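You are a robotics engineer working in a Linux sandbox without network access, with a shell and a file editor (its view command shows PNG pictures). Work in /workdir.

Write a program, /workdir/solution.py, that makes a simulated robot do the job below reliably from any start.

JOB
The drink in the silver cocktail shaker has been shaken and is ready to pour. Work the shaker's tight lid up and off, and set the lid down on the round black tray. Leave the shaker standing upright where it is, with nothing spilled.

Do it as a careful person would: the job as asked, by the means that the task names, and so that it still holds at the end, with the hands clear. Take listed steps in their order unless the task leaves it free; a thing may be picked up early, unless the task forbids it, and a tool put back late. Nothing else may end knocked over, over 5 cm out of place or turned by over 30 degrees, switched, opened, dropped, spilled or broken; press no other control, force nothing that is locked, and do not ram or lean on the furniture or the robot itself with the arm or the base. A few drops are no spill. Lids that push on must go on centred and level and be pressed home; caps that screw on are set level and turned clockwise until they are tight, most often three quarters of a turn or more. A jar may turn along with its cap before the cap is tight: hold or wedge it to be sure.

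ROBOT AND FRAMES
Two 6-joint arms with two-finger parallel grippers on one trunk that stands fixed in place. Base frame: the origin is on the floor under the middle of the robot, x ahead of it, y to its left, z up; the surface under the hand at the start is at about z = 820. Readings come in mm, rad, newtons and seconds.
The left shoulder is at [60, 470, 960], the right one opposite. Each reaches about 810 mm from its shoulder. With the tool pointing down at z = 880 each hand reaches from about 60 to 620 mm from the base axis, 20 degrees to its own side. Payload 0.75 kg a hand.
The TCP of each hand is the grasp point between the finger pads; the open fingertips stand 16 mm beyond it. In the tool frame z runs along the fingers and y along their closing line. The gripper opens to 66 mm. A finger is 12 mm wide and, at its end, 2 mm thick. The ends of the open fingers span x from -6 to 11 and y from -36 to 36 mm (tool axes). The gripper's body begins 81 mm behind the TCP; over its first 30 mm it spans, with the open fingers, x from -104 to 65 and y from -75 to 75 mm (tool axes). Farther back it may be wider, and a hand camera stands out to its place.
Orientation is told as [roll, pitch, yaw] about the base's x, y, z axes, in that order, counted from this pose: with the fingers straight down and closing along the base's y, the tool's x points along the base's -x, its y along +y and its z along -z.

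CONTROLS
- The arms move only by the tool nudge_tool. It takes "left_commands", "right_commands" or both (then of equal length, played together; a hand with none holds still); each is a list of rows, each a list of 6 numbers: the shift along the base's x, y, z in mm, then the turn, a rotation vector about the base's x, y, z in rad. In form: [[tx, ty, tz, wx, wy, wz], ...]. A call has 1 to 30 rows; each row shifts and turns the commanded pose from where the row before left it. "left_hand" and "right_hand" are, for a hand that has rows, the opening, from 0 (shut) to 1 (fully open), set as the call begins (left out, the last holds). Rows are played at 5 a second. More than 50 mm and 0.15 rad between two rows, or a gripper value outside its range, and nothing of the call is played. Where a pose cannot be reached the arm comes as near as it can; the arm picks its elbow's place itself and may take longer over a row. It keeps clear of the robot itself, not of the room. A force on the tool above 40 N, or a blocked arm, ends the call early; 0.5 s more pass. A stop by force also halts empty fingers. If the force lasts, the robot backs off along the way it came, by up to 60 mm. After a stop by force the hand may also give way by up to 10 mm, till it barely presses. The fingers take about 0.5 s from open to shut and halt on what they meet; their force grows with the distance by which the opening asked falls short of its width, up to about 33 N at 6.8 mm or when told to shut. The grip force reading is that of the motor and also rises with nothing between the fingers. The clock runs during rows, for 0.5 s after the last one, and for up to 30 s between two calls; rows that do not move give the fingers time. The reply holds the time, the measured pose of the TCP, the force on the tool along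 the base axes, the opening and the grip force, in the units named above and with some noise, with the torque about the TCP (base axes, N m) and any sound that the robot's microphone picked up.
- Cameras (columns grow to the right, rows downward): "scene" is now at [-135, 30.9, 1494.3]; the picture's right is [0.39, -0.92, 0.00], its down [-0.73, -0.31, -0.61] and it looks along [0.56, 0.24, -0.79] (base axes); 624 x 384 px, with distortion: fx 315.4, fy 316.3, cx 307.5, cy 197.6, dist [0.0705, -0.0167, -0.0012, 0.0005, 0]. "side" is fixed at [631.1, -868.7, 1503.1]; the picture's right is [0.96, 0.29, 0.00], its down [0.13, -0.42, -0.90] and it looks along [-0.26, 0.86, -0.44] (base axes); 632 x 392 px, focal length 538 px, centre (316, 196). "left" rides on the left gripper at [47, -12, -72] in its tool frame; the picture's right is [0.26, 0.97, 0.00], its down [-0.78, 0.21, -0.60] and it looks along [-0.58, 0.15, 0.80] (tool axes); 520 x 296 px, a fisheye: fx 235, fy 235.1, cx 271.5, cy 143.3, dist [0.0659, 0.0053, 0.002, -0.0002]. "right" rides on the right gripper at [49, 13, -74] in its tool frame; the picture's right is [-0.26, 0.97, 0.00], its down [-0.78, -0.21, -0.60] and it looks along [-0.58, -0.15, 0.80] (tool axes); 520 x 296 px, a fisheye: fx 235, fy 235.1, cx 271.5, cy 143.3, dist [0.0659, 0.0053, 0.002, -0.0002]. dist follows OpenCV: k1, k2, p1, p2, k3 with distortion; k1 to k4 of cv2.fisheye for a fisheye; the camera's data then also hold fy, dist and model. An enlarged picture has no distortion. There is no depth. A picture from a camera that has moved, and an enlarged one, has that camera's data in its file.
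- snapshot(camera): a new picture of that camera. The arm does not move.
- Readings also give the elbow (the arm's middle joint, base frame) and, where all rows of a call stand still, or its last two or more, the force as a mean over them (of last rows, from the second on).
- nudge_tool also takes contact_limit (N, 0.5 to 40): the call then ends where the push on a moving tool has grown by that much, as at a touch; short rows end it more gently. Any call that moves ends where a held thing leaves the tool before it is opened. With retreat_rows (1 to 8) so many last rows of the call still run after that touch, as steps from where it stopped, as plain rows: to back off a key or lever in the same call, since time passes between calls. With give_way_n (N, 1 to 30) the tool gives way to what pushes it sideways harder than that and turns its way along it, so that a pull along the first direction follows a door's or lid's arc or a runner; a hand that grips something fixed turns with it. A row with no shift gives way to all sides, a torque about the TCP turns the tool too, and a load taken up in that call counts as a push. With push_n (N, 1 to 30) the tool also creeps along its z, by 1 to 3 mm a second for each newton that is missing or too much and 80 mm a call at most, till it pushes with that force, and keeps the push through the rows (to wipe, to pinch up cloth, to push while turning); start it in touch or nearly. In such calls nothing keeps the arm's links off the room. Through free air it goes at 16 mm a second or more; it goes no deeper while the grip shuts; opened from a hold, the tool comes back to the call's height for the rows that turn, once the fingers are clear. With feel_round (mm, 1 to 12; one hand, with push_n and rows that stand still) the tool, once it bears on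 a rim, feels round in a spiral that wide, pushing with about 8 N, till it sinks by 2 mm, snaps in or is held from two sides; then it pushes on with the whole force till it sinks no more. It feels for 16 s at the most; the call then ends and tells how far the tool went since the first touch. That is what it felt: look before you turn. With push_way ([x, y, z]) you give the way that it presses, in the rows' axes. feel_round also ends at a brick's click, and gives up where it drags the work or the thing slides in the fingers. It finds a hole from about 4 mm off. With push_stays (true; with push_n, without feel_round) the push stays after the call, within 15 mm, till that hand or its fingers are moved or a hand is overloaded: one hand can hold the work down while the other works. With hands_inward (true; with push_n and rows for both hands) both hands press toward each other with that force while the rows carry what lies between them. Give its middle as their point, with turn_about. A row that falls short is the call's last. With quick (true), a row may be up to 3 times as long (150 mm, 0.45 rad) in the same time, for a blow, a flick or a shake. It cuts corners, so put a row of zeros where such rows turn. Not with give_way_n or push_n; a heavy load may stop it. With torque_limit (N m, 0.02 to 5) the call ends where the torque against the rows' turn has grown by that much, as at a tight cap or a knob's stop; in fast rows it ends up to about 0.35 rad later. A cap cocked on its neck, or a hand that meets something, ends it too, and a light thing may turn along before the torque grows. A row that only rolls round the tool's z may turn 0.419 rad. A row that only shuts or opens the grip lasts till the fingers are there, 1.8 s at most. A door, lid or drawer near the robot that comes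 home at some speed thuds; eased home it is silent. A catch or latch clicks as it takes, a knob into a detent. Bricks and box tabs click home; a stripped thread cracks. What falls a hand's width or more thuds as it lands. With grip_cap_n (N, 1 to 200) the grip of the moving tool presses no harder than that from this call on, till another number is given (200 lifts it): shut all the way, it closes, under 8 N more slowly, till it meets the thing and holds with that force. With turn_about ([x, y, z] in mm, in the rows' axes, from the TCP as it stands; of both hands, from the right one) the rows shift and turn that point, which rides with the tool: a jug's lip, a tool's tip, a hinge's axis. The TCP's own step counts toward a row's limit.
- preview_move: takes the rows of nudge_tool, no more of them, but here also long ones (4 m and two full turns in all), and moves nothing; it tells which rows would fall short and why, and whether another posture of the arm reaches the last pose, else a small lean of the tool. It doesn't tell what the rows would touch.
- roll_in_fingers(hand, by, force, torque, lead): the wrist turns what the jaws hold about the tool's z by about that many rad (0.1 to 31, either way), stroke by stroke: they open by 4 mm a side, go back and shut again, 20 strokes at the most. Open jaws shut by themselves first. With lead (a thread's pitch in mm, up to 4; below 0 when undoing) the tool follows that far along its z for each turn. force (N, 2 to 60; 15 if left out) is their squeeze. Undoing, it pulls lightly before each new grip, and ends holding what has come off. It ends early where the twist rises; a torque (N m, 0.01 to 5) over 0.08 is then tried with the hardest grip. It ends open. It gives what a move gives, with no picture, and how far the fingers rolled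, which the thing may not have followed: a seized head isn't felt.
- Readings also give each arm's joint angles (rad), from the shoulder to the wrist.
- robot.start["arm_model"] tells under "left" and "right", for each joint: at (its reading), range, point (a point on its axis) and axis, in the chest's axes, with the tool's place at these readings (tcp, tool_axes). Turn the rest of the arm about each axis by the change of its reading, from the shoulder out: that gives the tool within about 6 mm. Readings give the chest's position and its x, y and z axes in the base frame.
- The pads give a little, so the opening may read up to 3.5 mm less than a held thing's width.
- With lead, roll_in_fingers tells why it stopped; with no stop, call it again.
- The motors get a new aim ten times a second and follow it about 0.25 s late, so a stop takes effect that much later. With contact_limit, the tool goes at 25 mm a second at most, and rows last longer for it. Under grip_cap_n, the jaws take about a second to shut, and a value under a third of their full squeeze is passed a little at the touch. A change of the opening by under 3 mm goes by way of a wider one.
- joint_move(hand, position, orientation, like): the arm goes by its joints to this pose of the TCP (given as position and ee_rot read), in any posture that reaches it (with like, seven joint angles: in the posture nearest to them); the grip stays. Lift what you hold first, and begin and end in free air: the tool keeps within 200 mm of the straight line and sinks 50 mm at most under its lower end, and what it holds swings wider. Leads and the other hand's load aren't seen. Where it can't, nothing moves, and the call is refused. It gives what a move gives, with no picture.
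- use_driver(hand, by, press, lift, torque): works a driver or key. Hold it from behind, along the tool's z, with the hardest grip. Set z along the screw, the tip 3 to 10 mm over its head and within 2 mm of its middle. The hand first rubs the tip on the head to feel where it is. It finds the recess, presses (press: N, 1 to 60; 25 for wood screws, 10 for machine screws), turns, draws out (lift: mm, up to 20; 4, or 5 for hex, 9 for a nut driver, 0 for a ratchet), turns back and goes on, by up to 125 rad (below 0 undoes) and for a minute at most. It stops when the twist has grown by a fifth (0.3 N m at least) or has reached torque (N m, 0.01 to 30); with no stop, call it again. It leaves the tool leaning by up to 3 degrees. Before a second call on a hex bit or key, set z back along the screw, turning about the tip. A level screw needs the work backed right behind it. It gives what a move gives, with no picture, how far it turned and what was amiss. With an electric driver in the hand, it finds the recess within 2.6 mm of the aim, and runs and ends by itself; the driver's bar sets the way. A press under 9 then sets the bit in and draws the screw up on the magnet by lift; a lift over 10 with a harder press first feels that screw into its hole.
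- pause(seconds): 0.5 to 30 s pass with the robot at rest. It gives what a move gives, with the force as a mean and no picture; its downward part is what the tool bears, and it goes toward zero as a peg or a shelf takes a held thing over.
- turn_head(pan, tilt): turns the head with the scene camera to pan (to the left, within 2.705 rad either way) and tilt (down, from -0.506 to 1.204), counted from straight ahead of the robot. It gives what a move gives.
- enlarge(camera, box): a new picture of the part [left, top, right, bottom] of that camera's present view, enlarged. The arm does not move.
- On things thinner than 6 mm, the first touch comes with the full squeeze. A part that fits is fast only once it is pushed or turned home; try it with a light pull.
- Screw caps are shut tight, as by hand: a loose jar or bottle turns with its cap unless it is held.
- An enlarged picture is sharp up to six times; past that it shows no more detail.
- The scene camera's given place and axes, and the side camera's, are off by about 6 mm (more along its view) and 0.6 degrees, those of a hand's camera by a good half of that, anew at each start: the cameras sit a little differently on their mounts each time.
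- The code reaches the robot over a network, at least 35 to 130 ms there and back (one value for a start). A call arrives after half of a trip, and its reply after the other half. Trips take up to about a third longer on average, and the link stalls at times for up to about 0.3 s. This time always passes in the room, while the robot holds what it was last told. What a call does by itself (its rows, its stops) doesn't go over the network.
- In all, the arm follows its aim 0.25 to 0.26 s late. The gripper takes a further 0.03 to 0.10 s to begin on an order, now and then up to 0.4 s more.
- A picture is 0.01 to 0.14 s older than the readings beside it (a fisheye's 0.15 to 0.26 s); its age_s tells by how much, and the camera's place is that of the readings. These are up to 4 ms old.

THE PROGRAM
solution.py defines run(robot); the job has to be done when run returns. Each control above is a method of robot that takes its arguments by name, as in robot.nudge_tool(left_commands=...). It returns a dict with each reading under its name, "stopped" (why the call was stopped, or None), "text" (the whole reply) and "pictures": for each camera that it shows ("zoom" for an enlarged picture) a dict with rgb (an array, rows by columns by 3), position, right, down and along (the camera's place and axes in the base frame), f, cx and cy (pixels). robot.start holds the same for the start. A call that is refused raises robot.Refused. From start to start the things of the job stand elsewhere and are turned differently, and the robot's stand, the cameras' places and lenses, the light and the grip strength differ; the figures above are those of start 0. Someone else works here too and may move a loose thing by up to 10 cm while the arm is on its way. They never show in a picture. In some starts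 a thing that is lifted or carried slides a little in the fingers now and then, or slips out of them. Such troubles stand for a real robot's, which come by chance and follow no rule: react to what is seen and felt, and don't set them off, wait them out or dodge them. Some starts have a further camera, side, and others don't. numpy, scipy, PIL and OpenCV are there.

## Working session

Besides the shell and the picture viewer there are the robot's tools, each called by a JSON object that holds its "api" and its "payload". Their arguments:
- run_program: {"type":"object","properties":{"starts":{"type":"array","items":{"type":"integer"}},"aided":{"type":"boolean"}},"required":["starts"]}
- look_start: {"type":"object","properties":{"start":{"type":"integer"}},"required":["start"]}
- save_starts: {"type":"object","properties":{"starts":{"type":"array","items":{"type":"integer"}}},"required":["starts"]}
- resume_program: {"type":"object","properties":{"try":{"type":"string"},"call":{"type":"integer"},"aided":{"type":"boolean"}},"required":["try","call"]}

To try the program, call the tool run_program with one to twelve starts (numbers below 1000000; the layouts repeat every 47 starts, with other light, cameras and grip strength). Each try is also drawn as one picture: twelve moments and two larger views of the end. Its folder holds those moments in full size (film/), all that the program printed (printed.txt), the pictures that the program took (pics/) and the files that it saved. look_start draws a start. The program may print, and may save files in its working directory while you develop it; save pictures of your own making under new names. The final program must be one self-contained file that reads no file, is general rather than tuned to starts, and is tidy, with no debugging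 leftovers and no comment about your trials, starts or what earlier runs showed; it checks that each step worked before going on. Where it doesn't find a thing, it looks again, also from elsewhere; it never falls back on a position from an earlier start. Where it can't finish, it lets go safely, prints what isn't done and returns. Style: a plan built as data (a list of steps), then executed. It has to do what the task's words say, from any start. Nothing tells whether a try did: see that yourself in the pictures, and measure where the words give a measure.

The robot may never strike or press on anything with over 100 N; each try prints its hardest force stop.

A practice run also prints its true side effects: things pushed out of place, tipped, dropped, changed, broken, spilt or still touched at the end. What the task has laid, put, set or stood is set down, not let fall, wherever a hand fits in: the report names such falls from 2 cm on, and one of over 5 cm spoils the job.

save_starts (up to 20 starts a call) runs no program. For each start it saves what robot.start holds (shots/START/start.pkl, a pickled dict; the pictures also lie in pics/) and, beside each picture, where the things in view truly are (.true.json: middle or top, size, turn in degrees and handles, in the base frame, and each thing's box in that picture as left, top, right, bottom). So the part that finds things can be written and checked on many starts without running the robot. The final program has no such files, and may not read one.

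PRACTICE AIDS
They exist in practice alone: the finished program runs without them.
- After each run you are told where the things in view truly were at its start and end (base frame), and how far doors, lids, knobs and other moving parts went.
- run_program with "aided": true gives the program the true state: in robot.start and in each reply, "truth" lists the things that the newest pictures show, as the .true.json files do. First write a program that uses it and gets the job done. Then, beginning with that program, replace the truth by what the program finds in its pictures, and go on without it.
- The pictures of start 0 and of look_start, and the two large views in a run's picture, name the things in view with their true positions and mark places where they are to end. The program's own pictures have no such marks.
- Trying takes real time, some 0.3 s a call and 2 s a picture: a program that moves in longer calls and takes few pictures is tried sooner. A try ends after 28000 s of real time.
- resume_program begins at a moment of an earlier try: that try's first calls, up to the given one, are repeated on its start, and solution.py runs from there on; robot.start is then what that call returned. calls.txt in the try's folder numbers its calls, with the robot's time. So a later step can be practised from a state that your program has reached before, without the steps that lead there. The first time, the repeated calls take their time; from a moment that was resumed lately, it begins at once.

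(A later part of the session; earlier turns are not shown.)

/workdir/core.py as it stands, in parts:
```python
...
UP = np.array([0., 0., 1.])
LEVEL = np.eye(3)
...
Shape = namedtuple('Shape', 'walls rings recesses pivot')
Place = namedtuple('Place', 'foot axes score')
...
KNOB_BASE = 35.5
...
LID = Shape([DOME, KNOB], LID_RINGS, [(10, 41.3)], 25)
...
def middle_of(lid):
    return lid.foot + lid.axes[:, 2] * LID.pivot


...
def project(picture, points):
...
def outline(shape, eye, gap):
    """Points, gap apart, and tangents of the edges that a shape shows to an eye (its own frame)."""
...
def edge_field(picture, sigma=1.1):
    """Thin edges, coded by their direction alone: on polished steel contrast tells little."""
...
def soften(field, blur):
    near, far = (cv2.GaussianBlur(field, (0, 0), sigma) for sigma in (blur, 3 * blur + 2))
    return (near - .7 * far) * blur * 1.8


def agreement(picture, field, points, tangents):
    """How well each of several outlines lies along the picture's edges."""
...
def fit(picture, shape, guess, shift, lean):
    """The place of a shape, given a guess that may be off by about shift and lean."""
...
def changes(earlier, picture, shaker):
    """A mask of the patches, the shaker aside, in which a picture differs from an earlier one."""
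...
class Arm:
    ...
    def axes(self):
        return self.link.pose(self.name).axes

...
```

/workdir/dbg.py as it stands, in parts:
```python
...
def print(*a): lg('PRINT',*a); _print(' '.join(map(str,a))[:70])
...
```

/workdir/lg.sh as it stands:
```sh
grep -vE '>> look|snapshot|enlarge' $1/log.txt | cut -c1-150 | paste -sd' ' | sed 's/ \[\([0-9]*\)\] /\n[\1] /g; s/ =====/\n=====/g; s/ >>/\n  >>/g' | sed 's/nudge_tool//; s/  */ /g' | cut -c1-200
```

View /workdir/runs/024_start4/film.png

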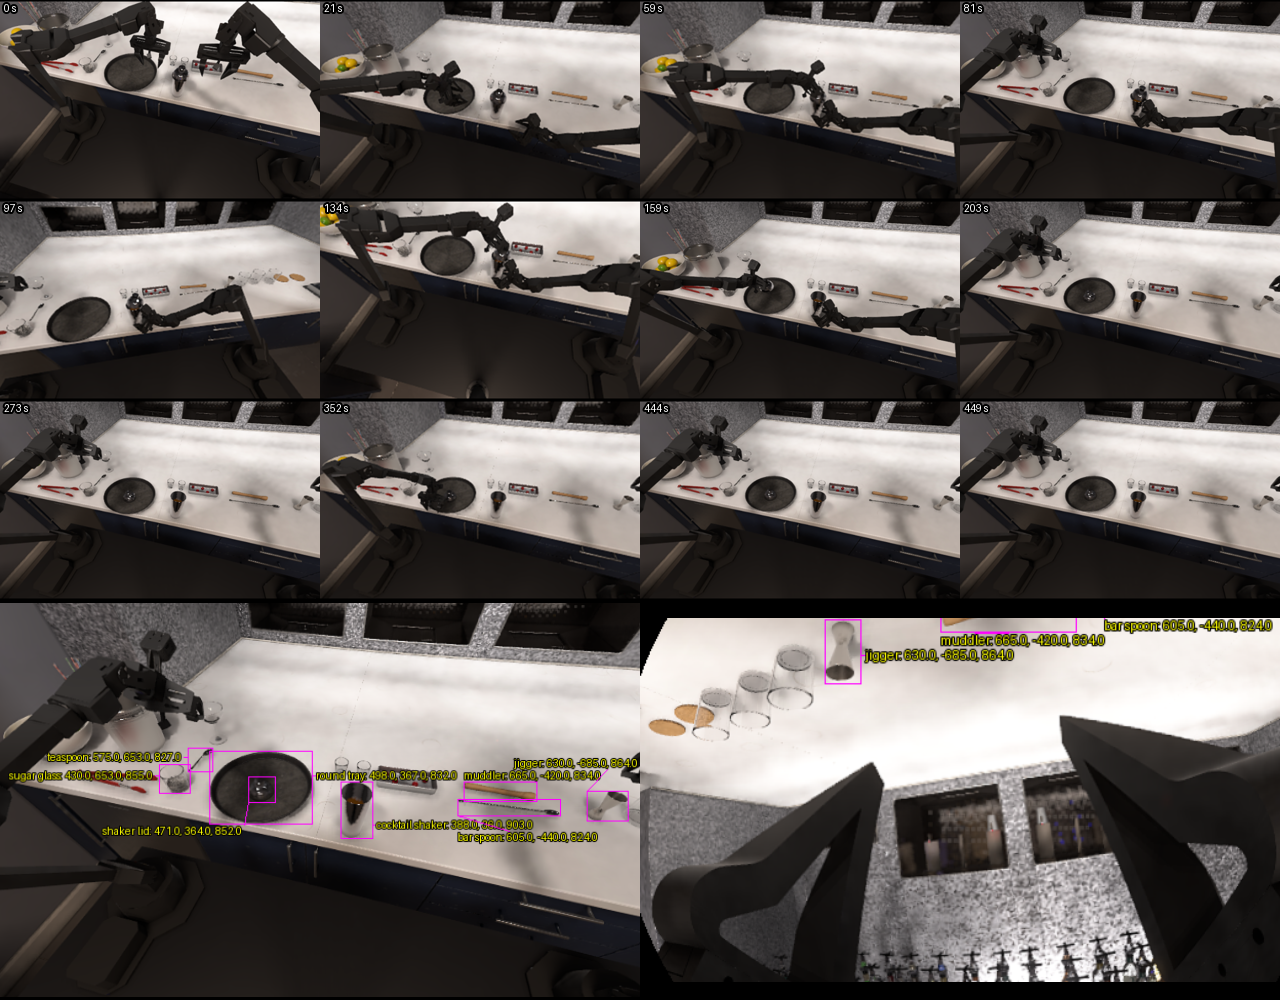

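```bash
cd /workdir; sh lg.sh runs/024_start4 | awk '/===== release_shaker/{c++} c>=1' | cut -c1-190
```

```text
===== release_shaker
[138] t=187.3 r c[-0.1 0. 0.3] p[397.4 17.6 845.3] F[-2.5 -2.3 -5.2] w63.7 g28.5 q[ 1. -21. 1.]
[139] t=188.9 r c[0. 0. 0.] p[397.7 17.8 845.6] F[ 0.8 -0.3 -1.2] w65.8 g0.0 q[ 1. -21. 1.]
[140] t=189.9 r c[1.1 1.5 4.4] p[398.4 18.7 848.1] F[ 1.1 0.9 -3.6] w65.8 g0.0 q[ 1. -22. 1.]
[141] t=191.7 r c[-14.6 -20.3 4.3] p[385.8 -0.6 849.3] F[ 8.4 12.5 -9. ] w65.8 g0.0 q[ 1. -25. 1.]
[142] t=193.2 r c[-40.8 -56.8 48.6] p[345.6 -55. 904.1] F[ 5.8 10. -9. ] w65.8 g0.0 q[ 0. -25. 2.]
===== stand_back
===== take_stock
[143] joint_move t=195.6 l c[ 380.9 392.9 1160. ] p[ 383.6 391.8 1146.8] F[ 1.5 -0.2 -8.8] w66.0 g0.0 q[ 0. 56. -0.]
[144] joint_move t=196.6 l c[ 390. 470. 1160.] p[ 392.3 468.3 1148.9] F[ 0.2 -1.3 -8.8] w66.0 g0.0 q[ 0. 57. -0.]
[145] joint_move t=198.9 r c[ 247. -198.1 1160. ] p[ 248.7 -195.6 1147.5] F[ 2.5 0. -8. ] w65.8 g0.0 q[ 0. 56. -0.]
[146] joint_move t=200.8 r c[ 390. -470. 1160.] p[ 393. -468.6 1152. ] F[8.5 1.3 5.2] w65.8 g0.1 q[-0. 56. -0.]
 >> search 20 [ 0. 0. 100.] [([470, 365], 0.44), ([425, 370], 0.14), ([460, -380], 0.11)]
 >> search 80 [ 0. 0. 100.] [([440, 35], 0.13), ([390, 40], 0.13), ([215, 140], 0.11)]
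 >> search 80 [ 0. 0. 100.] [([380, 40], 0.31), ([230, 150], 0.13), ([500, 165], 0.13)]
 >> fit 0.336 [386. 39. 894.5] d [ 6. -1. -5.5] tilt [ 0.5 -0.3]
 >> fit 0.163 [ 392.2 39. 1001.7] d [ 6.9 -0.3 6.3] tilt [ 0.7 -6.1]
===== find_loose_lid
 >> search 25 [ 0. 0. 100.] [([445, 365], 0.24), ([435, 655], 0.12), ([565, 270], 0.1)]
 >> search 25 [48. 0. 88.] [([415, 355], 0.15), ([315, 340], 0.1), ([650, 365], 0.09)]
 >> search 25 [-48. 0. 88.] [([440, 360], 0.15), ([385, 445], 0.14), ([370, 730], 0.13)]
 >> search 25 [-24. -42. 88.] [([440, 360], 0.15), ([495, 255], 0.11), ([355, 745], 0.11)]
 >> search 25 [ 24. -42. 88.] [([435, 360], 0.14), ([340, 560], 0.1), ([335, 385], 0.09)]
 >> search 25 [ 85. 0. -53.] [([420, 350], 0.18), ([410, 635], 0.13), ([475, 250], 0.11)]
 >> search 25 [ 73. 42. -53.] [([420, 350], 0.19), ([410, 635], 0.13), ([335, 725], 0.13)]
 >> search 25 [ 42. 73. -53.] [([420, 345], 0.2), ([370, 430], 0.13), ([415, 630], 0.13)]
 >> search 25 [ 0. 85. -53.] [([435, 340], 0.13), ([415, 630], 0.13), ([340, 720], 0.13)]
 >> search 25 [-42. 73. -53.] [([545, 235], 0.13), ([345, 430], 0.12), ([435, 345], 0.08)]
 >> search 25 [-73. 42. -53.] [([585, 270], 0.15), ([630, 255], 0.11), ([305, 410], 0.1)]
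 >> search 25 [-85. 0. -53.] [([275, 380], 0.26), ([275, 320], 0.25), ([270, 695], 0.25)]
 >> search 25 [-73. -42. -53.] [([385, 745], 0.13), ([350, 340], 0.09), ([420, 350], 0.09)]
 >> search 25 [ 0. 0. -100.] [([405, 340], 0.22), ([315, 335], 0.1), ([400, 610], 0.1)]
[151] joint_move t=220.9 l c[ 359.3 331. 1160. ] p[ 360.4 332.4 1153.8] F[-0.4 1.8 -2.5] w66.0 g0.0 q[-0. 57. 0.]
[152] joint_move t=222.5 l c[159.1 424. 973.7] p[161. 423.8 974.8] F[ 6.4 -2. 4. ] w66.0 g0.1 q[-0. 78. 0.]
[153] pause t=223.5
 >> any 0.196 [245.1 352.7 862. ] tilt 135.0 head -174.0
 >> any 0.192 [256.9 358.5 847. ] tilt 136.0 head -179.0
 >> any 0.175 [249.8 370.9 853.9] tilt 136.0 head 180.0
 >> any 0.13 [241. 341.8 856.2] tilt 115.0 head -143.0
[155] joint_move t=244.1 l c[ 360.1 332.7 1160. ] p[ 358.3 332.9 1154.5] F[-10.3 3. -12.1] w66.0 g0.0 q[ 0. 91. -0.]
[156] joint_move t=245.6 l c[ 295.7 239. 1160. ] p[ 298.5 237.9 1153.3] F[ 8.1 -5.5 9.2] w66.0 g0.1 q[ 0. 57. -0.]
[157] joint_move t=247.0 l c[371.1 165.1 974.3] p[368.5 165.8 972.2] F[-2.8 0.7 5.6] w66.0 g0.1 q[ 0. 42. -0.]
[158] pause t=248.0
 >> any 0.257 [549.4 -32.2 824.6] tilt 143.0 head -175.0
 >> any 0.253 [549.8 -31.5 824.4] tilt 143.0 head -174.0
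 >> any 0.192 [496.4 2.2 844.5] tilt 103.0 head 46.0
 >> any 0.175 [524.4 -27.8 836. ] tilt 102.0 head 45.0
===== face_lid
===== SETBACK in face_lid the lid lies where the hand cannot take it PRINT Could not go to the lid: the lid lies where the hand cannot take it
===== stand_back
===== take_stock
[160] joint_move t=271.5 l c[ 295. 238.3 1160. ] p[ 298.5 236.1 1151.1] F[ 5.9 -3.1 0.2] w66.0 g0.0 q[-0. 57. 0.]
[161] joint_move t=273.2 l c[ 390. 470. 1160.] p[ 393.7 468.7 1152.8] F[ 9.1 -0.9 2.9] w66.0 g0.0 q[ 0. 57. -0.]
 >> search 20 [ 0. 0. 100.] [([470, 365], 0.44), ([425, 370], 0.14), ([455, 470], 0.11)]
 >> search 80 [ 0. 0. 100.] [([440, 35], 0.14), ([390, 40], 0.13), ([500, 165], 0.11)]
 >> search 80 [ 0. 0. 100.] [([380, 40], 0.31), ([235, 150], 0.13), ([500, 165], 0.13)]
 >> fit 0.333 [386.7 39.1 893.8] d [ 6.7 -0.9 -6.2] tilt [ 0.4 -0.2]
 >> fit 0.16 [ 393.1 39.1 1000.8] d [ 7.1 -0.2 6. ] tilt [ 1.2 -6. ]
===== find_loose_lid
 >> search 25 [ 0. 0. 100.] [([445, 365], 0.25), ([435, 655], 0.13), ([565, 270], 0.1)]
 >> search 25 [48. 0. 88.] [([415, 355], 0.16), ([315, 340], 0.1), ([560, 585], 0.09)]
 >> search 25 [-48. 0. 88.] [([440, 360], 0.15), ([385, 445], 0.14), ([430, 645], 0.14)]
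 >> search 25 [-24. -42. 88.] [([440, 360], 0.16), ([495, 255], 0.11), ([355, 745], 0.11)]
 >> search 25 [ 24. -42. 88.] [([435, 360], 0.14), ([340, 560], 0.11), ([335, 385], 0.09)]
 >> search 25 [ 85. 0. -53.] [([420, 350], 0.2), ([410, 635], 0.13), ([345, 430], 0.11)]
 >> search 25 [ 73. 42. -53.] [([420, 350], 0.2), ([410, 635], 0.14), ([335, 725], 0.13)]
 >> search 25 [ 42. 73. -53.] [([420, 345], 0.21), ([415, 630], 0.14), ([365, 425], 0.13)]
 >> search 25 [ 0. 85. -53.] [([430, 340], 0.15), ([415, 630], 0.14), ([340, 715], 0.13)]
 >> search 25 [-42. 73. -53.] [([545, 235], 0.14), ([345, 430], 0.12), ([305, 745], 0.08)]
 >> search 25 [-73. 42. -53.] [([585, 270], 0.14), ([630, 255], 0.12), ([590, 315], 0.11)]
 >> search 25 [-85. 0. -53.] [([275, 380], 0.27), ([275, 320], 0.25), ([270, 745], 0.24)]
 >> search 25 [-73. -42. -53.] [([385, 745], 0.13), ([440, 355], 0.1), ([340, 390], 0.09)]
 >> search 25 [ 0. 0. -100.] [([405, 340], 0.22), ([355, 715], 0.11), ([400, 610], 0.11)]
[166] joint_move t=304.1 l c[ 359.3 331. 1160. ] p[ 360. 332.4 1153.6] F[0.9 1.1 0.4] w66.0 g0.0 q[-0. 57. 0.]
[167] joint_move t=305.6 l c[159.1 424. 973.7] p[160.6 423.7 974.5] F[ 5.7 -0.2 5.7] w66.0 g0.1 q[-0. 78. 0.]
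[168] pause t=306.7
 >> any 0.232 [245.9 346.7 861.2] tilt 135.0 head -173.0
 >> any 0.229 [242.6 350.4 864.2] tilt 135.0 head -173.0
 >> any 0.167 [267.3 403.1 835.8] tilt 136.0 head -178.0
 >> any 0.121 [239.1 345.5 857.9] tilt 117.0 head -145.0
===== face_lid
 >> grip 105.0 -1 -1 cost 0.75 lid [263.6 348.9 878.8] [-71. -9. -70.]
[170] joint_move t=333.5 l c[ 359.7 331.9 1160. ] p[ 358. 332.5 1155.2] F[-10.3 3. -11.9] w66.0 g0.1 q[-0. 91. 0.]
[171] joint_move t=335.0 l c[ 295.1 238.4 1160. ] p[ 298.6 237.4 1153.2] F[ 7.6 -5.4 8.8] w66.0 g0.0 q[ 0. 57. 61.]
[172] joint_move t=336.7 l c[ 229.1 303.4 1076.6] p[ 228.2 304.4 1072.6] F[-8. 6.4 -9.7] w66.0 g0.0 q[ 0. 104. 62.]
===== grip_lid
[173] joint_move t=337.7 l c[ 239.9 316.8 1019.1] p[ 238.7 316.1 1021.1] F[ 0.2 -1.6 7.3] w66.0 g0.1 q[ 0. 95. 58.]
[174] t=339.3 l c[0. 0. 0.] p[ 239.1 316.4 1020. ] F[-0.7 -2.1 6.7] w66.0 g0.1 q[ 0. 94. 58.]
 >> fit 0.055 [261.6 340.9 864.5] d [15.6 -5.8 3.3] tilt [-42.6 -5.7]
 >> fit 0.223 [279.4 349.1 823.6] d [ 33.5 2.4 -37.5] tilt [-54.2 -1.6]
[176] t=343.9 l c[ 49.2 24.7 -109. ] p[288.8 341.7 911.1] F[ 1.6 -1.7 7.1] w66.0 g0.1 q[ 0. 73. 33.]
 >> fit 0.168 [288.6 351.4 819.6] d [ 9.2 2.3 -4.1] tilt [-54.5 -4.1]
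[178] t=346.5 l c[ 10.8 48.5 -35. ] p[299.4 389.5 875. ] F[ 1.8 -1.5 5.9] w66.0 g0.1 q[ 0. 66. 25.]
 >> fit 0.111 [295.8 359.1 819. ] d [ 7.2 7.7 -0.6] tilt [-54.3 -3.2]
 >> fit 0.182 [302. 396.8 789.1] d [ 13.4 45.4 -30.5] tilt [-54.1 -5.7]
[180] t=350.9 STOP=stopped in row 7 (left hand): the force on the tool passed its limit at 43 N (the readings are from after the stop); the l c[ 17.3 50.5 -52.5] p[309.4 406.3 859.9] F[-5.1 
===== SETBACK in grip_lid stopped in row 7 (left hand): the force on the tool passed its limit at 43 N (the readings are from after the stop); the com PRINT Could not grip the lid: stopped i
===== stand_back
[181] t=352.1 l c[ 2. -0.5 6. ] p[307.9 406.1 860.7] F[ 0.2 0.5 -8.9] w66.0 g0.0 q[ 0. 62. 19.]
[182] t=353.7 l c[0. 0. 0.] p[308.6 406.3 861.4] F[ 3.4 -1.7 -6.2] w66.0 g0.2 q[ 0. 62. 19.]
[183] t=354.7 l c[ 0.6 -0.3 5.5] p[308.9 405.9 865.1] F[ -1.3 1.2 -10.2] w66.0 g0.0 q[ 0. 63. 19.]
[184] t=356.4 l c[-5.1 -2.4 27.4] p[303.9 404.1 892.5] F[ -0.8 1.1 -10.1] w66.0 g0.0 q[ 0. 68. 20.]
[185] t=358.4 l c[-14.3 -6.6 113.2] p[ 293.9 396.3 1005.7] F[ 2.5 0.9 -8.4] w66.0 g0.0 q[ 0. 91. 23.]
===== take_stock
[186] joint_move t=359.9 l c[ 374.7 370.8 1160. ] p[ 375.7 370.3 1145.5] F[ 1.1 -3. -5.1] w66.0 g0.0 q[ 0. 57. -0.]
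[187] joint_move t=361.0 l c[ 390. 470. 1160.] p[ 392.1 468.5 1147.8] F[ 1. -1.9 -9.1] w66.0 g0.1 q[ 0. 57. -0.]
 >> search 20 [ 0. 0. 100.] [([475, 365], 0.45), ([445, 330], 0.13), ([455, 470], 0.11)]
 >> search 80 [ 0. 0. 100.] [([440, 35], 0.14), ([390, 40], 0.13), ([210, 140], 0.1)]
 >> search 80 [ 0. 0. 100.] [([380, 40], 0.31), ([500, 160], 0.13), ([235, 150], 0.13)]
 >> fit 0.333 [386. 39.1 894.7] d [ 6. -0.9 -5.3] tilt [ 0.3 -0.3]
 >> fit 0.164 [ 392.8 39.1 1001.2] d [ 7.3 -0.4 5.5] tilt [ 0.9 -6.1]
===== find_loose_lid
 >> search 25 [ 0. 0. 100.] [([455, 365], 0.23), ([435, 655], 0.12), ([530, 265], 0.1)]
 >> search 25 [-24. 42. 88.] [([445, 360], 0.15), ([550, 560], 0.1), ([420, 625], 0.1)]
 >> search 25 [-48. 0. 88.] [([440, 355], 0.17), ([370, 730], 0.13), ([390, 440], 0.13)]
 >> search 25 [-24. -42. 88.] [([440, 355], 0.2), ([470, 240], 0.12), ([355, 545], 0.11)]
 >> search 25 [ 24. -42. 88.] [([440, 355], 0.16), ([385, 540], 0.1), ([340, 555], 0.1)]
 >> search 25 [ 85. 0. -53.] [([425, 345], 0.2), ([360, 430], 0.13), ([445, 235], 0.13)]
 >> search 25 [ 73. 42. -53.] [([425, 345], 0.22), ([410, 635], 0.13), ([335, 725], 0.13)]
 >> search 25 [ 42. 73. -53.] [([425, 340], 0.2), ([370, 425], 0.14), ([450, 225], 0.14)]
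 >> search 25 [ 0. 85. -53.] [([365, 430], 0.13), ([340, 720], 0.13), ([440, 335], 0.13)]
 >> search 25 [-42. 73. -53.] [([550, 230], 0.14), ([350, 425], 0.13), ([305, 745], 0.08)]
 >> search 25 [-73. 42. -53.] [([565, 275], 0.17), ([315, 410], 0.13), ([640, 255], 0.11)]
 >> search 25 [-85. 0. -53.] [([275, 330], 0.27), ([270, 745], 0.25), ([275, 385], 0.24)]
 >> search 25 [-73. -42. -53.] [([385, 745], 0.14), ([450, 355], 0.11), ([375, 300], 0.1)]
 >> search 25 [ 42. -73. -53.] [([460, 225], 0.13), ([405, 500], 0.12), ([570, -160], 0.09)]
 >> search 25 [ 73. -42. -53.] [([445, 230], 0.13), ([355, 445], 0.12), ([425, 365], 0.11)]
 >> search 25 [ 0. 0. -100.] [([415, 340], 0.2), ([330, 345], 0.14), ([530, 380], 0.1)]
[192] joint_move t=387.8 l c[ 327.5 276.8 1160. ] p[ 328.2 278.2 1153.9] F[0.8 0.8 0.9] w66.0 g0.1 q[ 0. 57. 0.]
[193] joint_move t=389.3 l c[169.2 391.1 973.7] p[170.6 390. 973.6] F[ 8.1 -2.2 4.1] w66.0 g0.1 q[-0. 73. 0.]
[194] pause t=390.4
 >> any 0.254 [255.7 330. 848.2] tilt 133.0 head -176.0
 >> any 0.178 [254.4 357.2 852.3] tilt 135.0 head 178.0
 >> any 0.17 [254. 350.7 852.8] tilt 135.0 head 179.0
 >> any 0.17 [276.1 321.3 832.8] tilt 119.0 head -146.0
===== face_lid
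 >> grip 105.0 -1 -1 cost 0.77 lid [273.9 331.2 865.2] [-73. -5. -68.]
[196] joint_move t=417.0 l c[ 327.3 276.5 1160. ] p[ 326. 276.5 1154.7] F[ -8.1 4.7 -11.2] w66.0 g0.0 q[-0. 91. 0.]
[197] joint_move t=418.6 l c[ 290.8 234.1 1160. ] p[ 293.9 232.7 1152.7] F[ 7.2 -5.4 8.8] w66.0 g0.1 q[-0. 57. 59.]
[198] joint_move t=420.2 l c[ 236.9 289.2 1063.1] p[ 235.5 290.1 1059.7] F[-9.1 7.6 -8.2] w66.0 g0.0 q[ 0. 102. 59.]
===== grip_lid
[199] joint_move t=421.2 l c[ 248.5 301.6 1005.6] p[ 247.8 300.4 1007.2] F[ 0.1 -2.1 6.2] w66.0 g0.0 q[-0. 92. 55.]
[200] t=422.8 l c[0. 0. 0.] p[ 247.8 300.7 1005.8] F[-0.3 -1.8 6.3] w66.0 g0.1 q[-0. 92. 55.]
 >> fit 0.115 [277.5 360.4 851.4] d [21.9 30.3 3.2] tilt [-50. -5.]
 >> fit 0.332 [287. 333.1 803.2] d [ 31.3 3.1 -45. ] tilt [-54.1 -2.9]
[202] t=427.7 l c[ 47.7 22.9 -115.7] p[295.2 324. 890.5] F[ 2.1 -2.1 6.2] w66.0 g0.0 q[ 0. 70. 38.]
 >> fit 0.335 [294.9 340.4 801.5] d [ 8. 7.3 -1.7] tilt [-54.4 -3.5]
[204] t=430.6 l c[ 10.9 54.7 -32. ] p[306.3 378.5 857.8] F[ 3. -2.2 5.6] w66.0 g0.0 q[ 0. 63. 27.]
 >> fit 0.153 [302.8 334.4 801.3] d [ 7.9 -6. -0.2] tilt [-54.3 -4.5]
[206] t=433.4 STOP=stopped in row 5 (left hand): the force on the tool passed its limit at 40 N (the readings are from after the stop); the l c[ 11.1 -2.8 -21.6] p[309.8 377. 847.4] F[ 6.5 -
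===== SETBACK in grip_lid stopped in row 5 (left hand): the force on the tool passed its limit at 40 N (the readings are from after the stop); the com PRINT Could not grip the lid: stopped i
===== stand_back
[207] t=434.6 l c[ 2. -0.7 6. ] p[311.2 376.4 853.4] F[ 6.5 -1.3 -7.1] w66.0 g0.1 q[ 0. 62. 26.]
[208] t=436.2 l c[0. 0. 0.] p[311.2 376.4 853.6] F[ 6.6 -2. -6.7] w66.0 g0.0 q[ 0. 62. 26.]
[209] t=437.2 l c[ 2.7 -1.1 10.2] p[312.2 375.7 862.7] F[ 1.4 -1.2 -7.9] w66.0 g0.1 q[ 0. 63. 26.]
[210] t=438.9 l c[-5. -3.1 27.3] p[306.9 373.8 889.8] F[-1.8 2.1 -9.3] w66.0 g0.0 q[ 0. 68. 27.]
[211] t=440.8 l c[-14. -8.6 113. ] p[ 296.2 362.8 1002.2] F[ 1.1 0.8 -9.1] w66.0 g0.2 q[ 0. 90. 30.]
===== take_stock
[212] joint_move t=442.2 l c[ 360.5 333.6 1160. ] p[ 362.1 333.5 1146.1] F[ 0.9 0.6 -6.3] w66.0 g0.1 q[ 0. 57. 0.]
[213] joint_move t=443.4 l c[ 390. 470. 1160.] p[ 392.3 468.3 1150. ] F[ 6.4 -0.9 2.7] w66.0 g0.2 q[ 0. 57. -0.]
 >> search 20 [ 0. 0. 100.] [([485, 365], 0.43), ([455, 330], 0.13), ([460, -380], 0.1)]
 >> search 80 [ 0. 0. 100.] [([440, 35], 0.14), ([390, 40], 0.13), ([505, 160], 0.1)]
 >> search 80 [ 0. 0. 100.] [([380, 40], 0.31), ([505, 160], 0.13), ([235, 150], 0.12)]
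 >> fit 0.335 [386.3 39.1 894.2] d [ 6.3 -0.9 -5.8] tilt [ 0.4 -0.2]
 >> fit 0.162 [ 392.7 39.1 1001.3] d [ 6.9 -0.3 6. ] tilt [ 1.1 -6.1]
===== find_loose_lid
 >> search 25 [ 0. 0. 100.] [([465, 365], 0.31), ([435, 655], 0.12), ([545, 270], 0.11)]
 >> search 25 [48. 0. 88.] [([435, 350], 0.13), ([340, 335], 0.12), ([570, 345], 0.1)]
 >> search 25 [24. 42. 88.] [([440, 350], 0.14), ([410, 240], 0.11), ([370, 265], 0.11)]
 >> search 25 [-24. 42. 88.] [([455, 360], 0.17), ([555, 560], 0.12), ([425, 245], 0.11)]
 >> search 25 [-48. 0. 88.] [([455, 360], 0.2), ([405, 445], 0.13), ([370, 730], 0.13)]
 >> search 25 [-24. -42. 88.] [([455, 360], 0.22), ([520, 260], 0.13), ([465, 460], 0.12)]
 >> search 25 [ 24. -42. 88.] [([455, 360], 0.17), ([530, 260], 0.11), ([395, 540], 0.1)]
 >> search 25 [ 85. 0. -53.] [([435, 350], 0.25), ([370, 430], 0.13), ([525, 575], 0.13)]
 >> search 25 [ 73. 42. -53.] [([430, 345], 0.23), ([375, 425], 0.13), ([335, 720], 0.13)]
 >> search 25 [ 42. 73. -53.] [([440, 345], 0.22), ([380, 425], 0.15), ([460, 230], 0.13)]
 >> search 25 [ 0. 85. -53.] [([445, 340], 0.18), ([340, 720], 0.13), ([515, 235], 0.13)]
 >> search 25 [-42. 73. -53.] [([560, 230], 0.14), ([350, 420], 0.1), ([475, 345], 0.09)]
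 >> search 25 [-73. 42. -53.] [([575, 275], 0.14), ([320, 405], 0.13), ([335, 450], 0.11)]
 >> search 25 [-85. 0. -53.] [([275, 330], 0.25), ([270, 745], 0.25), ([270, 630], 0.24)]
 >> search 25 [-73. -42. -53.] [([385, 745], 0.14), ([560, 405], 0.11), ([385, 305], 0.1)]
 >> search 25 [-42. -73. -53.] [([375, 220], 0.21), ([440, 240], 0.14), ([510, 500], 0.14)]
 >> search 25 [ -0. -85. -53.] [([460, 515], 0.15), ([430, 195], 0.12), ([525, 590], 0.11)]
 >> search 25 [ 73. -42. -53.] [([440, 355], 0.16), ([460, 235], 0.13), ([385, 455], 0.12)]
 >> search 25 [ 0. 0. -100.] [([425, 345], 0.24), ([540, 390], 0.11), ([335, 335], 0.1)] PRINT Done: the lid rests on the tray and the shaker stands open.
```

```bash
cd /workdir; ls runs/024_start4/pics | grep scene | grep png | tr '\n' ' '; cat > t13.py <<'E'
import json,cv2,numpy as np,sys,glob
from core import *
def load(p):
    c=json.load(open(p[:-4]+'.json')); c['rgb']=cv2.imread(p)[...,::-1]
    for k in('position','right','down','along'): c[k]=np.array(c[k])
    return c
fs=sorted(glob.glob('runs/024_start4/pics/*scene.png'))
for f in fs: c=load(f); print(f[-14:],c['position'],c['along'],c['rgb'].mean((0,1)).round(1))
E
python t13.py
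```

```text
000_scene.png 004_scene.png 005_scene.png 069_scene.png 070_scene.png 079_scene.png 088_scene.png 097_scene.png 138_scene.png 171_scene.png 172_scene.png 189_scene.png 190_scene.png 218_scene.png 219_scene.png 247_scene.png 248_scene.png /000_scene.png [-136.4   19.2 1488.1] [ 0.525   0.1427 -0.8391] [87.7 83.6 81.3]
/004_scene.png [-127.4   20.2 1499.6] [ 0.6407  0.1624 -0.7504] [104.  100.3  98.5]
/005_scene.png [-127.4   20.2 1499.6] [ 0.6407  0.1624 -0.7504] [103.2  99.5  97.7]
/069_scene.png [-127.4   20.2 1499.6] [ 0.6408  0.1625 -0.7504] [96.5 93.1 91.5]
/070_scene.png [-127.4   20.2 1499.6] [ 0.6408  0.1624 -0.7504] [96.6 93.1 91.5]
/079_scene.png [-123.2  -12.8 1503.7] [ 0.6898 -0.1051 -0.7163] [106.2 102.9 101.2]
/088_scene.png [-139.5   51.4 1503.7] [ 0.5552  0.4226 -0.7163] [91.9 88.1 86.5]
/097_scene.png [-143.1   16.4 1481. ] [ 0.4413  0.1129 -0.8902] [87.3 83.  80.4]
/138_scene.png [-127.4   20.4 1499.5] [ 0.64    0.1637 -0.7508] [96.4 92.9 90.8]
/171_scene.png [-127.4   20.4 1499.5] [ 0.64    0.1637 -0.7507] [103.2  99.5  97.7]
/172_scene.png [-127.4   20.4 1499.5] [ 0.64    0.1637 -0.7507] [103.2  99.5  97.7]
/189_scene.png [-127.4   20.4 1499.5] [ 0.64    0.1637 -0.7507] [103.2  99.6  97.7]
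/190_scene.png [-127.4   20.4 1499.5] [ 0.64    0.1637 -0.7507] [103.3  99.6  97.8]
/218_scene.png [-127.4   20.4 1499.5] [ 0.64    0.1637 -0.7507] [103.3  99.6  97.8]
/219_scene.png [-127.4   20.4 1499.5] [ 0.64    0.1637 -0.7507] [103.3  99.6  97.8]
/247_scene.png [-127.4   20.4 1499.5] [ 0.64    0.1637 -0.7507] [103.4  99.7  97.9]
/248_scene.png [-127.4   20.4 1499.5] [ 0.64    0.1637 -0.7507] [103.4  99.7  97.9]
```

```bash
cd /workdir; cat >> t13.py <<'E'
a,b=load('runs/024_start4/pics/005_scene.png'),load('runs/024_start4/pics/172_scene.png')
sh=Place(np.array([385.,39,815]),LEVEL,0)
m=changes(a,b,sh)
g=[np.float32(p['rgb']).mean(2) for p in(a,b)]
print(cv2.phaseCorrelate(g[0],g[1]))
A,B=(np.array([p[k] for k in('right','down','along')]) for p in(a,b))
print(np.degrees(Rotation.from_matrix(A@B.T).as_rotvec()))
im=b['rgb'][...,::-1].copy(); im[m==0]//=3
cv2.imwrite('pics/f.png',cv2.resize(im,None,fx=2,fy=2))
E
python t13.py | tail -2
```

```text
((1.1736312864414344, -0.052891212956211575), 0.9074092105865479)
[-0.02807521 -0.08190172 -0.09431437]
```

View /workdir/pics/f.png

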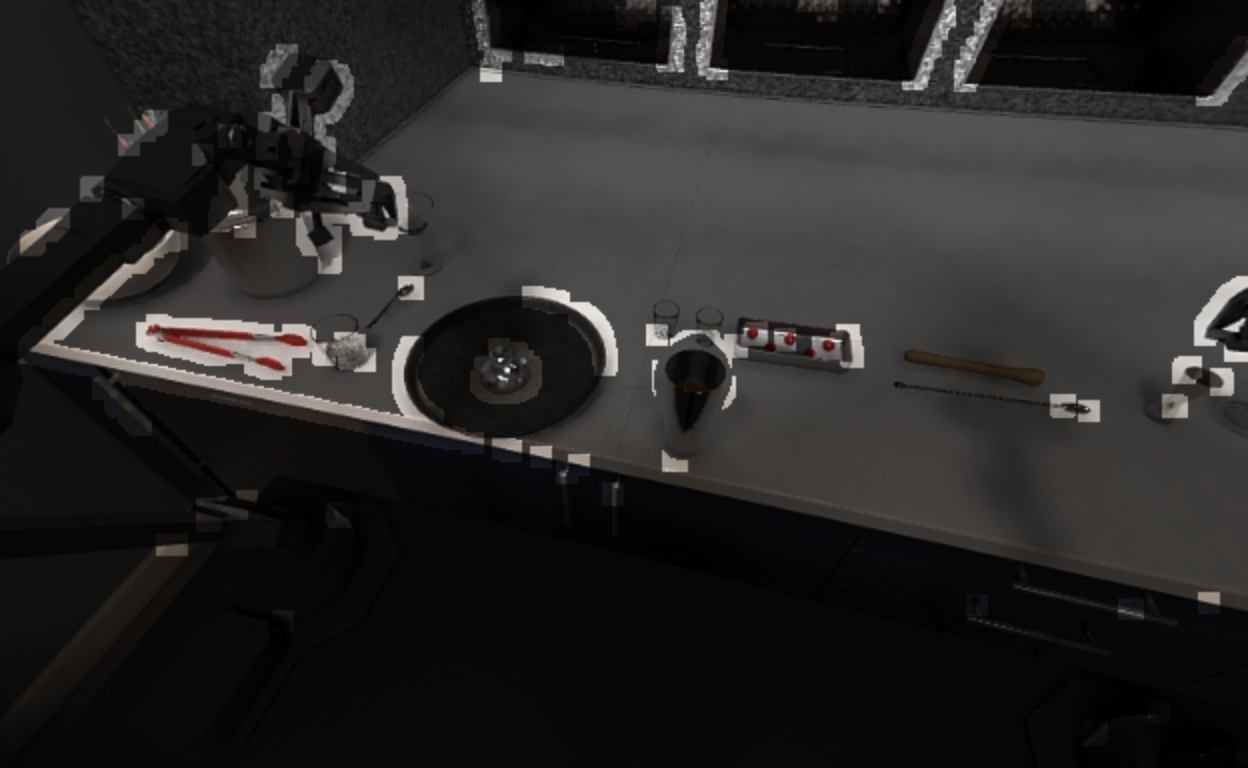

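```bash
cd /workdir; ls runs | tr '\n' ' '; cat > t14.py <<'E'
import pickle,glob,numpy as np,sys
from core import *
D=[]
for d in sorted(glob.glob('runs/0[12]*')):
    if int(d[5:8])<14: continue
    try: P=pickle.load(open(d+'/log.pkl','rb'))
    except Exception as e: continue
    L=P['log']
    for f in P['fits']:
        sh=f['shape']
        if sh[-1]!=25: continue
        T=None
        for name,kw,r in L[:f['n']][::-1]:
            t=[t for t in r.get('truth',[]) or [] if t['name']=='shaker lid']
            if t: T=t[0]; break
        if T is None: continue
        pl=Place(*f['place']); cam=L[f['n']-1][1].get('camera') if f['n']<=len(L) else '?'
        # next truth too
        T2=T
        for name,kw,r in L[f['n']:]:
            t=[t for t in r.get('truth',[]) or [] if t['name']=='shaker lid']
            if t: T2=t[0]; break
        err=min(np.linalg.norm(middle_of(pl)-t['centre']) for t in (T,T2))
        D.append(dict(run=d[5:],n=f['n'],cam=cam,pic=f['pic'],place=tuple(pl),err=err,any=f['lean'] is None,tilt=T['tilt']))
pickle.dump(D,open('lidfits.pkl','wb')); print(len(D))
import collections
print(collections.Counter((x['cam'],x['any'],x['err']<35) for x in D))
E
python t14.py
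```

```text
003_start11 003_start9 004_start9 005_start4 006_start4 007_start4 008_start0 008_start1 008_start12 008_start18 008_start3 008_start6 008_start8 008_start9 009_start4 010_start4 011_start0 011_start4 011_start9 012_start9 013_start9 014_start1 014_start2 014_start3 014_start5 014_start6 014_start9 015_start9 016_start9 017_start12 017_start13 017_start20 017_start23 017_start27 017_start28 017_start8 017_start9 018_start10 018_start14 018_start23 018_start7 019_start10 020_start23 021_start7 022_start11 022_start15 022_start16 022_start17 022_start18 022_start19 022_start21 022_start22 022_start24 022_start25 022_start26 022_start29 023_start16 023_start17 023_start18 023_start24 023_start25 023_start26 024_start0 024_start1 024_start17 024_start18 024_start2 024_start26 024_start3 024_start4 578
Counter({('left', False, np.True_): 332, ('scene', False, np.False_): 121, ('scene', False, np.True_): 70, ('left', False, np.False_): 40, ('left', True, np.True_): 8, ('left', True, np.False_): 4, (None, False, np.False_): 2, ('?', False, np.False_): 1})
```

```bash
cd /workdir; cat > t15.py <<'E'
import pickle,glob,numpy as np,sys
from core import *
D=pickle.load(open('lidfits.pkl','rb'))
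def feats(pic,pl,blur=1.2):
    field=soften(edge_field(pic),blur)
    P,T=outline(LID,(pic['position']-pl.foot)@pl.axes,2)
    W,TW=P@pl.axes.T+pl.foot,T@pl.axes.T
    a=agreement(pic,field,W[:,None],TW[:,None])
    px=project(pic,W); d=project(pic,W+TW)-px; L=np.hypot(*d.T)
    mask=pic.get('mask',np.ones(field.shape[:2],np.uint8))
    v=cv2.remap(mask,px[None,:,0],px[None,:,1],cv2.INTER_NEAREST,borderValue=0)[0]>0
    ang=np.arctan2(d[:,1],d[:,0])
    # drop the best band of directions
    res=[]
    for c in np.arange(0,np.pi,np.pi/12):
        k=v&(abs(np.sin(ang-c))>np.sin(np.radians(25)))
        res.append(a[k].sum()/max(k.sum(),15))
    knob=v&(P[:,2]>KNOB_BASE)
    return a[v].mean() if v.any() else 0,min(res),(a[knob].mean() if knob.sum()>5 else np.nan),v.mean()
import collections
G=collections.defaultdict(list)
for x in D:
    pl=Place(*x['place']); f=feats(x['pic'],pl)
    G[(x['cam'],x['err']<35,'lying' if pl.axes[2,2]<.7 else 'seat' if pl.foot[2]>940 else 'low')].append((pl.score,)+f+(x['run'],x['n'],x['err']))
for k in sorted(G,key=str):
    A=np.array([g[:5] for g in G[k]],float)
    print(k,len(A))
    for i,nm in enumerate(['score','s0','offband','knob']): print('   ',nm,(100*np.nanpercentile(A[:,i],[0,5,25,50,75,95,100])).round())
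pickle.dump(dict(G),open('G.pkl','wb'))
E
python t15.py 2>&1 | grep -v Warn
```

```text
('?', np.False_, 'lying') 1
    score [24. 24. 24. 24. 24. 24. 24.]
    s0 [24. 24. 24. 24. 24. 24. 24.]
    offband [-1. -1. -1. -1. -1. -1. -1.]
    knob [1. 1. 1. 1. 1. 1. 1.]
('left', np.False_, 'low') 14
    score [ 4.  8. 12. 14. 18. 22. 24.]
    s0 [ 3.  9. 14. 15. 19. 23. 25.]
    offband [ 2.  2.  7.  9. 11. 12. 12.]
    knob [ 4.  6. 19. 28. 36. 40. 42.]
('left', np.False_, 'lying') 28
    score [ 2.  4. 12. 18. 27. 33. 38.]
    s0 [ 1.  4. 13. 20. 31. 34. 39.]
    offband [-1. -1. -0.  1.  4.  9. 10.]
    knob [-2. -1.  0.  2.  7. 12. 13.]
('left', np.False_, 'seat') 2
    score [22. 23. 24. 25. 27. 28. 28.]
    s0 [25. 26. 27. 29. 31. 33. 33.]
    offband [22. 23. 24. 26. 28. 30. 30.]
    knob [15. 16. 18. 21. 24. 26. 27.]
('left', np.True_, 'low') 47
    score [10. 11. 17. 20. 24. 28. 29.]
    s0 [12. 12. 20. 23. 27. 30. 33.]
    offband [ 5. 10. 15. 18. 21. 25. 29.]
    knob [ 2.  6. 11. 18. 31. 41. 50.]
('left', np.True_, 'lying') 34
    score [11. 11. 15. 25. 29. 35. 36.]
    s0 [11. 11. 16. 24. 30. 32. 34.]
    offband [ 5.  8. 12. 16. 25. 29. 30.]
    knob [-3. -2.  4.  8. 29. 33. 34.]
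('left', np.True_, 'seat') 259
    score [15. 18. 21. 24. 26. 29. 32.]
    s0 [18. 21. 24. 27. 30. 33. 36.]
    offband [11. 14. 21. 24. 27. 30. 32.]
    knob [-5. 15. 22. 25. 28. 38. 51.]
('scene', np.False_, 'low') 43
    score [ 3.  4. 12. 14. 17. 18. 19.]
    s0 [ 3.  5. 13. 15. 20. 21. 22.]
    offband [ 1.  1.  9. 11. 12. 18. 20.]
    knob [-1. -1. -0.  0.  4.  7. 13.]
('scene', np.False_, 'lying') 13
    score [14. 20. 26. 27. 27. 29. 32.]
    s0 [12. 18. 26. 27. 28. 30. 33.]
    offband [-1. -1. -0.  1.  3.  7.  7.]
    knob [-0. -0.  0.  0.  1.  1.  1.]
('scene', np.False_, 'seat') 65
    score [10. 10. 13. 14. 15. 16. 21.]
    s0 [13. 13. 14. 16. 17. 19. 23.]
    offband [10. 10. 11. 13. 14. 16. 21.]
    knob [-3.  0.  1.  4. 17. 35. 40.]
('scene', np.True_, 'low') 28
    score [10. 12. 18. 24. 27. 30. 32.]
    s0 [12. 14. 21. 27. 30. 34. 36.]
    offband [ 9. 12. 18. 23. 28. 31. 33.]
    knob [ 1.  2.  3.  6. 25. 33. 34.]
('scene', np.True_, 'lying') 8
    score [21. 24. 28. 28. 28. 28. 29.]
    s0 [24. 24. 24. 25. 25. 25. 25.]
    offband [19. 20. 22. 22. 23. 23. 23.]
    knob [0. 0. 0. 0. 0. 0. 0.]
('scene', np.True_, 'seat') 34
    score [22. 26. 27. 29. 31. 32. 33.]
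    s0 [26. 29. 31. 33. 34. 36. 37.]
    offband [23. 26. 28. 30. 31. 34. 34.]
    knob [21. 29. 31. 32. 35. 37. 39.]
(None, np.False_, 'low') 1
    score [12. 12. 12. 12. 12. 12. 12.]
    s0 [13. 13. 13. 13. 13. 13. 13.]
    offband [10. 10. 10. 10. 10. 10. 10.]
    knob [-1. -1. -1. -1. -1. -1. -1.]
(None, np.False_, 'lying') 1
    score [24. 24. 24. 24. 24. 24. 24.]
    s0 [24. 24. 24. 24. 24. 24. 24.]
    offband [-1. -1. -1. -1. -1. -1. -1.]
    knob [0. 0. 0. 0. 0. 0. 0.]
```

```bash
cd /workdir; cat > t16.py <<'E'
import pickle,glob,numpy as np,sys
from core import *
D=pickle.load(open('lidfits.pkl','rb'))
MOUTH=Shape([[(-25,39.6),(0,41.3)]],[(0,41.3)],[],0)
R={True:[],False:[]}
for x in D:
    pl=Place(*x['place'])
    if x['cam']!='scene' or pl.foot[2]<940 or pl.axes[2,2]<.7: continue
    m=fit(x['pic'],MOUTH,Place(pl.foot+UP*3,LEVEL,0),[8,8,6],.008)
    R[bool(x['err']<35)].append((round(pl.score,2),round(m.score,2),x['run'],x['n']))
for k in R:
    print(k); print(' '.join(f"{a:.2f}/{b:.2f}" for a,b,_,_ in sorted(R[k],key=lambda r:r[0]-r[1])))
print(sorted(R[False],key=lambda r:r[0]-r[1])[-4:],sorted(R[True],key=lambda r:r[0]-r[1])[:4])
E
python t16.py 2>&1 | grep -v Warn
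```

```text
True
0.22/0.11 0.27/0.15 0.27/0.15 0.30/0.17 0.29/0.16 0.27/0.14 0.25/0.12 0.27/0.14 0.26/0.13 0.28/0.15 0.29/0.15 0.31/0.17 0.31/0.17 0.28/0.14 0.29/0.14 0.31/0.16 0.28/0.13 0.28/0.13 0.27/0.12 0.29/0.13 0.30/0.14 0.27/0.11 0.29/0.12 0.29/0.12 0.30/0.13 0.29/0.12 0.29/0.12 0.30/0.13 0.31/0.14 0.31/0.13 0.31/0.13 0.33/0.15 0.33/0.14 0.31/0.11
False
0.12/0.45 0.13/0.46 0.13/0.46 0.13/0.46 0.13/0.46 0.13/0.46 0.12/0.45 0.13/0.46 0.16/0.49 0.13/0.45 0.12/0.44 0.15/0.47 0.15/0.47 0.15/0.47 0.15/0.47 0.15/0.47 0.15/0.47 0.15/0.47 0.15/0.47 0.14/0.45 0.14/0.45 0.13/0.44 0.12/0.43 0.12/0.43 0.12/0.43 0.10/0.41 0.10/0.41 0.10/0.41 0.10/0.41 0.10/0.41 0.15/0.45 0.11/0.41 0.11/0.41 0.13/0.43 0.13/0.43 0.13/0.43 0.14/0.44 0.15/0.44 0.15/0.44 0.15/0.44 0.14/0.43 0.13/0.42 0.13/0.42 0.14/0.43 0.14/0.43 0.13/0.42 0.16/0.44 0.15/0.43 0.12/0.40 0.16/0.44 0.16/0.44 0.16/0.44 0.16/0.44 0.14/0.42 0.13/0.41 0.14/0.42 0.12/0.39 0.15/0.42 0.15/0.42 0.15/0.42 0.15/0.42 0.15/0.42 0.15/0.42 0.15/0.42 0.21/0.42
[(0.15, 0.42, '018_start7', 112), (0.15, 0.42, '018_start7', 120), (0.15, 0.42, '018_start7', 131), (0.21, 0.42, '022_start11', 90)] [(0.22, 0.11, '024_start4', 90), (0.27, 0.15, '022_start16', 7), (0.27, 0.15, '022_start18', 60), (0.3, 0.17, '018_start23', 7)]
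```

```bash
cd /workdir; cat > lv.py <<'E'
import sys,pickle,glob,numpy as np
np.set_printoptions(precision=0,suppress=True,linewidth=220)
for d in sorted(sum([glob.glob(a) for a in sys.argv[1:]],[]),key=lambda d:(d.split('_')[0],int(d.split('start')[-1]))):
    L=pickle.load(open(d+'/log.pkl','rb'))['log']; o=[]
    for i,(name,kw,r) in enumerate(L):
        for h,s in(('left',1),('right',-1)):
            if kw.get(h+'_hand')==1:
                prev=[x[2] for x in L[:i] if h+'_width' in x[2]][-1]
                if prev[h+'_width']>65.4: continue
                p0=np.array(prev[h+'_position']); u=(p0-[60,470*s,0])*[1,1,0]; u/=np.linalg.norm(u); t=[]
                for n2,k2,r2 in L[i:]:
                    if h+'_commands' not in k2: break
                    q=np.array(r2[h+'_position'])-p0; t.append(f"{q@u:.0f},{q[2]:.0f}")
                o.append(h[0]+' '+' '.join(t))
    print(d[5:],' | '.join(o))
E
python lv.py 'runs/022_*' 'runs/024_*'
```

```text
022_start11 l -0,0 -2,-3 -4,-3 -4,2 -25,12 -93,68 | r 1,1 -2,-3 -3,-6 -3,-6 -4,-6 -4,-1 -30,0 -95,49
022_start15 l -1,-1 -2,-3 -3,-5 -4,-3 -4,0 -26,11 -93,71 | r -1,-1 -2,-4 -3,-5 -4,-7 -4,-3 -4,-0 -28,4 -97,50
022_start16 l -1,-1 -2,-4 -3,-2 -3,2 -24,15 -90,76 | r -1,-2 -1,-2 -2,-3 -3,-4 -4,-5 -4,-3 -30,0 -96,52
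022_start17 l 0,0 -3,-4 -4,-2 -5,2 -24,16 -90,81 | r -0,-1 -1,-3 -1,-3 -2,-4 -3,-4 -4,-6 -30,-6 -98,40
022_start18 l 1,2 2,5 -17,10 -83,79 | l 0,2 1,4 -19,18 -87,78 | r -0,1 -0,1 0,4 -24,4 -92,45
022_start19 l -1,-1 -2,-2 -3,1 -23,12 -92,72 | r -0,-0 -2,-3 -2,-3 -3,-4 -4,-5 -5,-6 -31,-6 -98,45
022_start21 l -1,-1 -2,-3 -4,-4 -4,-3 -5,0 -26,13 -92,76 | r -1,-1 -1,-1 -2,-2 -2,-3 -4,-4 -4,-4 -30,-3 -98,46
022_start22 l 0,0 -4,-4 -4,-1 -5,3 -24,16 -92,78 | r -1,-1 -1,-3 -2,-3 -3,-4 -3,-5 -5,-6 -30,-3 -96,49
022_start24 l -1,-1 -2,-2 -4,-4 -5,-3 -6,0 -24,16 -89,86 | r -1,-2 -1,-3 -2,-5 -3,-7 -4,-8 -5,-5 -29,-1 -96,48
022_start25 l -2,-2 -3,-4 -4,-5 -6,-6 -6,-2 -6,2 -25,16 -91,82 | r -1,-3 -2,-4 -3,-6 -4,-8 -5,-10 -5,-8 -29,-3 -97,45
022_start26 l -0,0 1,9 -19,6 -82,78 | l -1,-1 -2,-3 -4,-5 -5,-5 -6,-2 -6,2 -27,15 -92,79 | r -1,-2 -1,-2 -0,2 -24,6 -91,55
022_start29 l -0,-0 -2,-2 -3,-4 -4,-4 -5,-6 -6,-5 -26,12 -89,84 | r -2,-1 -2,-2 -3,-4 -4,-6 -4,-3 -4,1 -28,4 -96,53
024_start0 l 0,0 0,1 1,1 -20,12 -86,79 | r 0,0 1,1 1,3 -23,-5 -91,45
024_start1 l -0,-0 1,1 -24,2 -90,67 | r 0,0 1,2 -22,1 -96,37
024_start2 l 0,-1 1,0 -23,-4 -87,71 | r -0,0 1,2 -24,-9 -95,35
024_start3 l -0,0 1,2 -25,-10 -89,51 | r -0,0 0,2 -22,2 -94,35
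024_start4 l -0,-1 5,-11 5,-12 6,-9 7,-8 10,-5 -8,-0 -71,74 | l 0,0 0,1 -23,4 -91,60 | r 0,0 1,3 -22,4 -89,59
024_start17 l 0,0 0,0 0,0 2,4 -19,15 -87,77 | r -0,-2 0,-0 -22,0 -97,26
024_start18 l 0,-1 2,0 -18,-9 -82,61 | l -0,0 -0,0 -0,2 -22,10 -91,64 | r 0,0 1,2 -25,-3 -92,50
024_start26 l -0,-0 1,2 -25,-4 -92,55 | r -0,-1 1,2 -25,-6 -91,45
```

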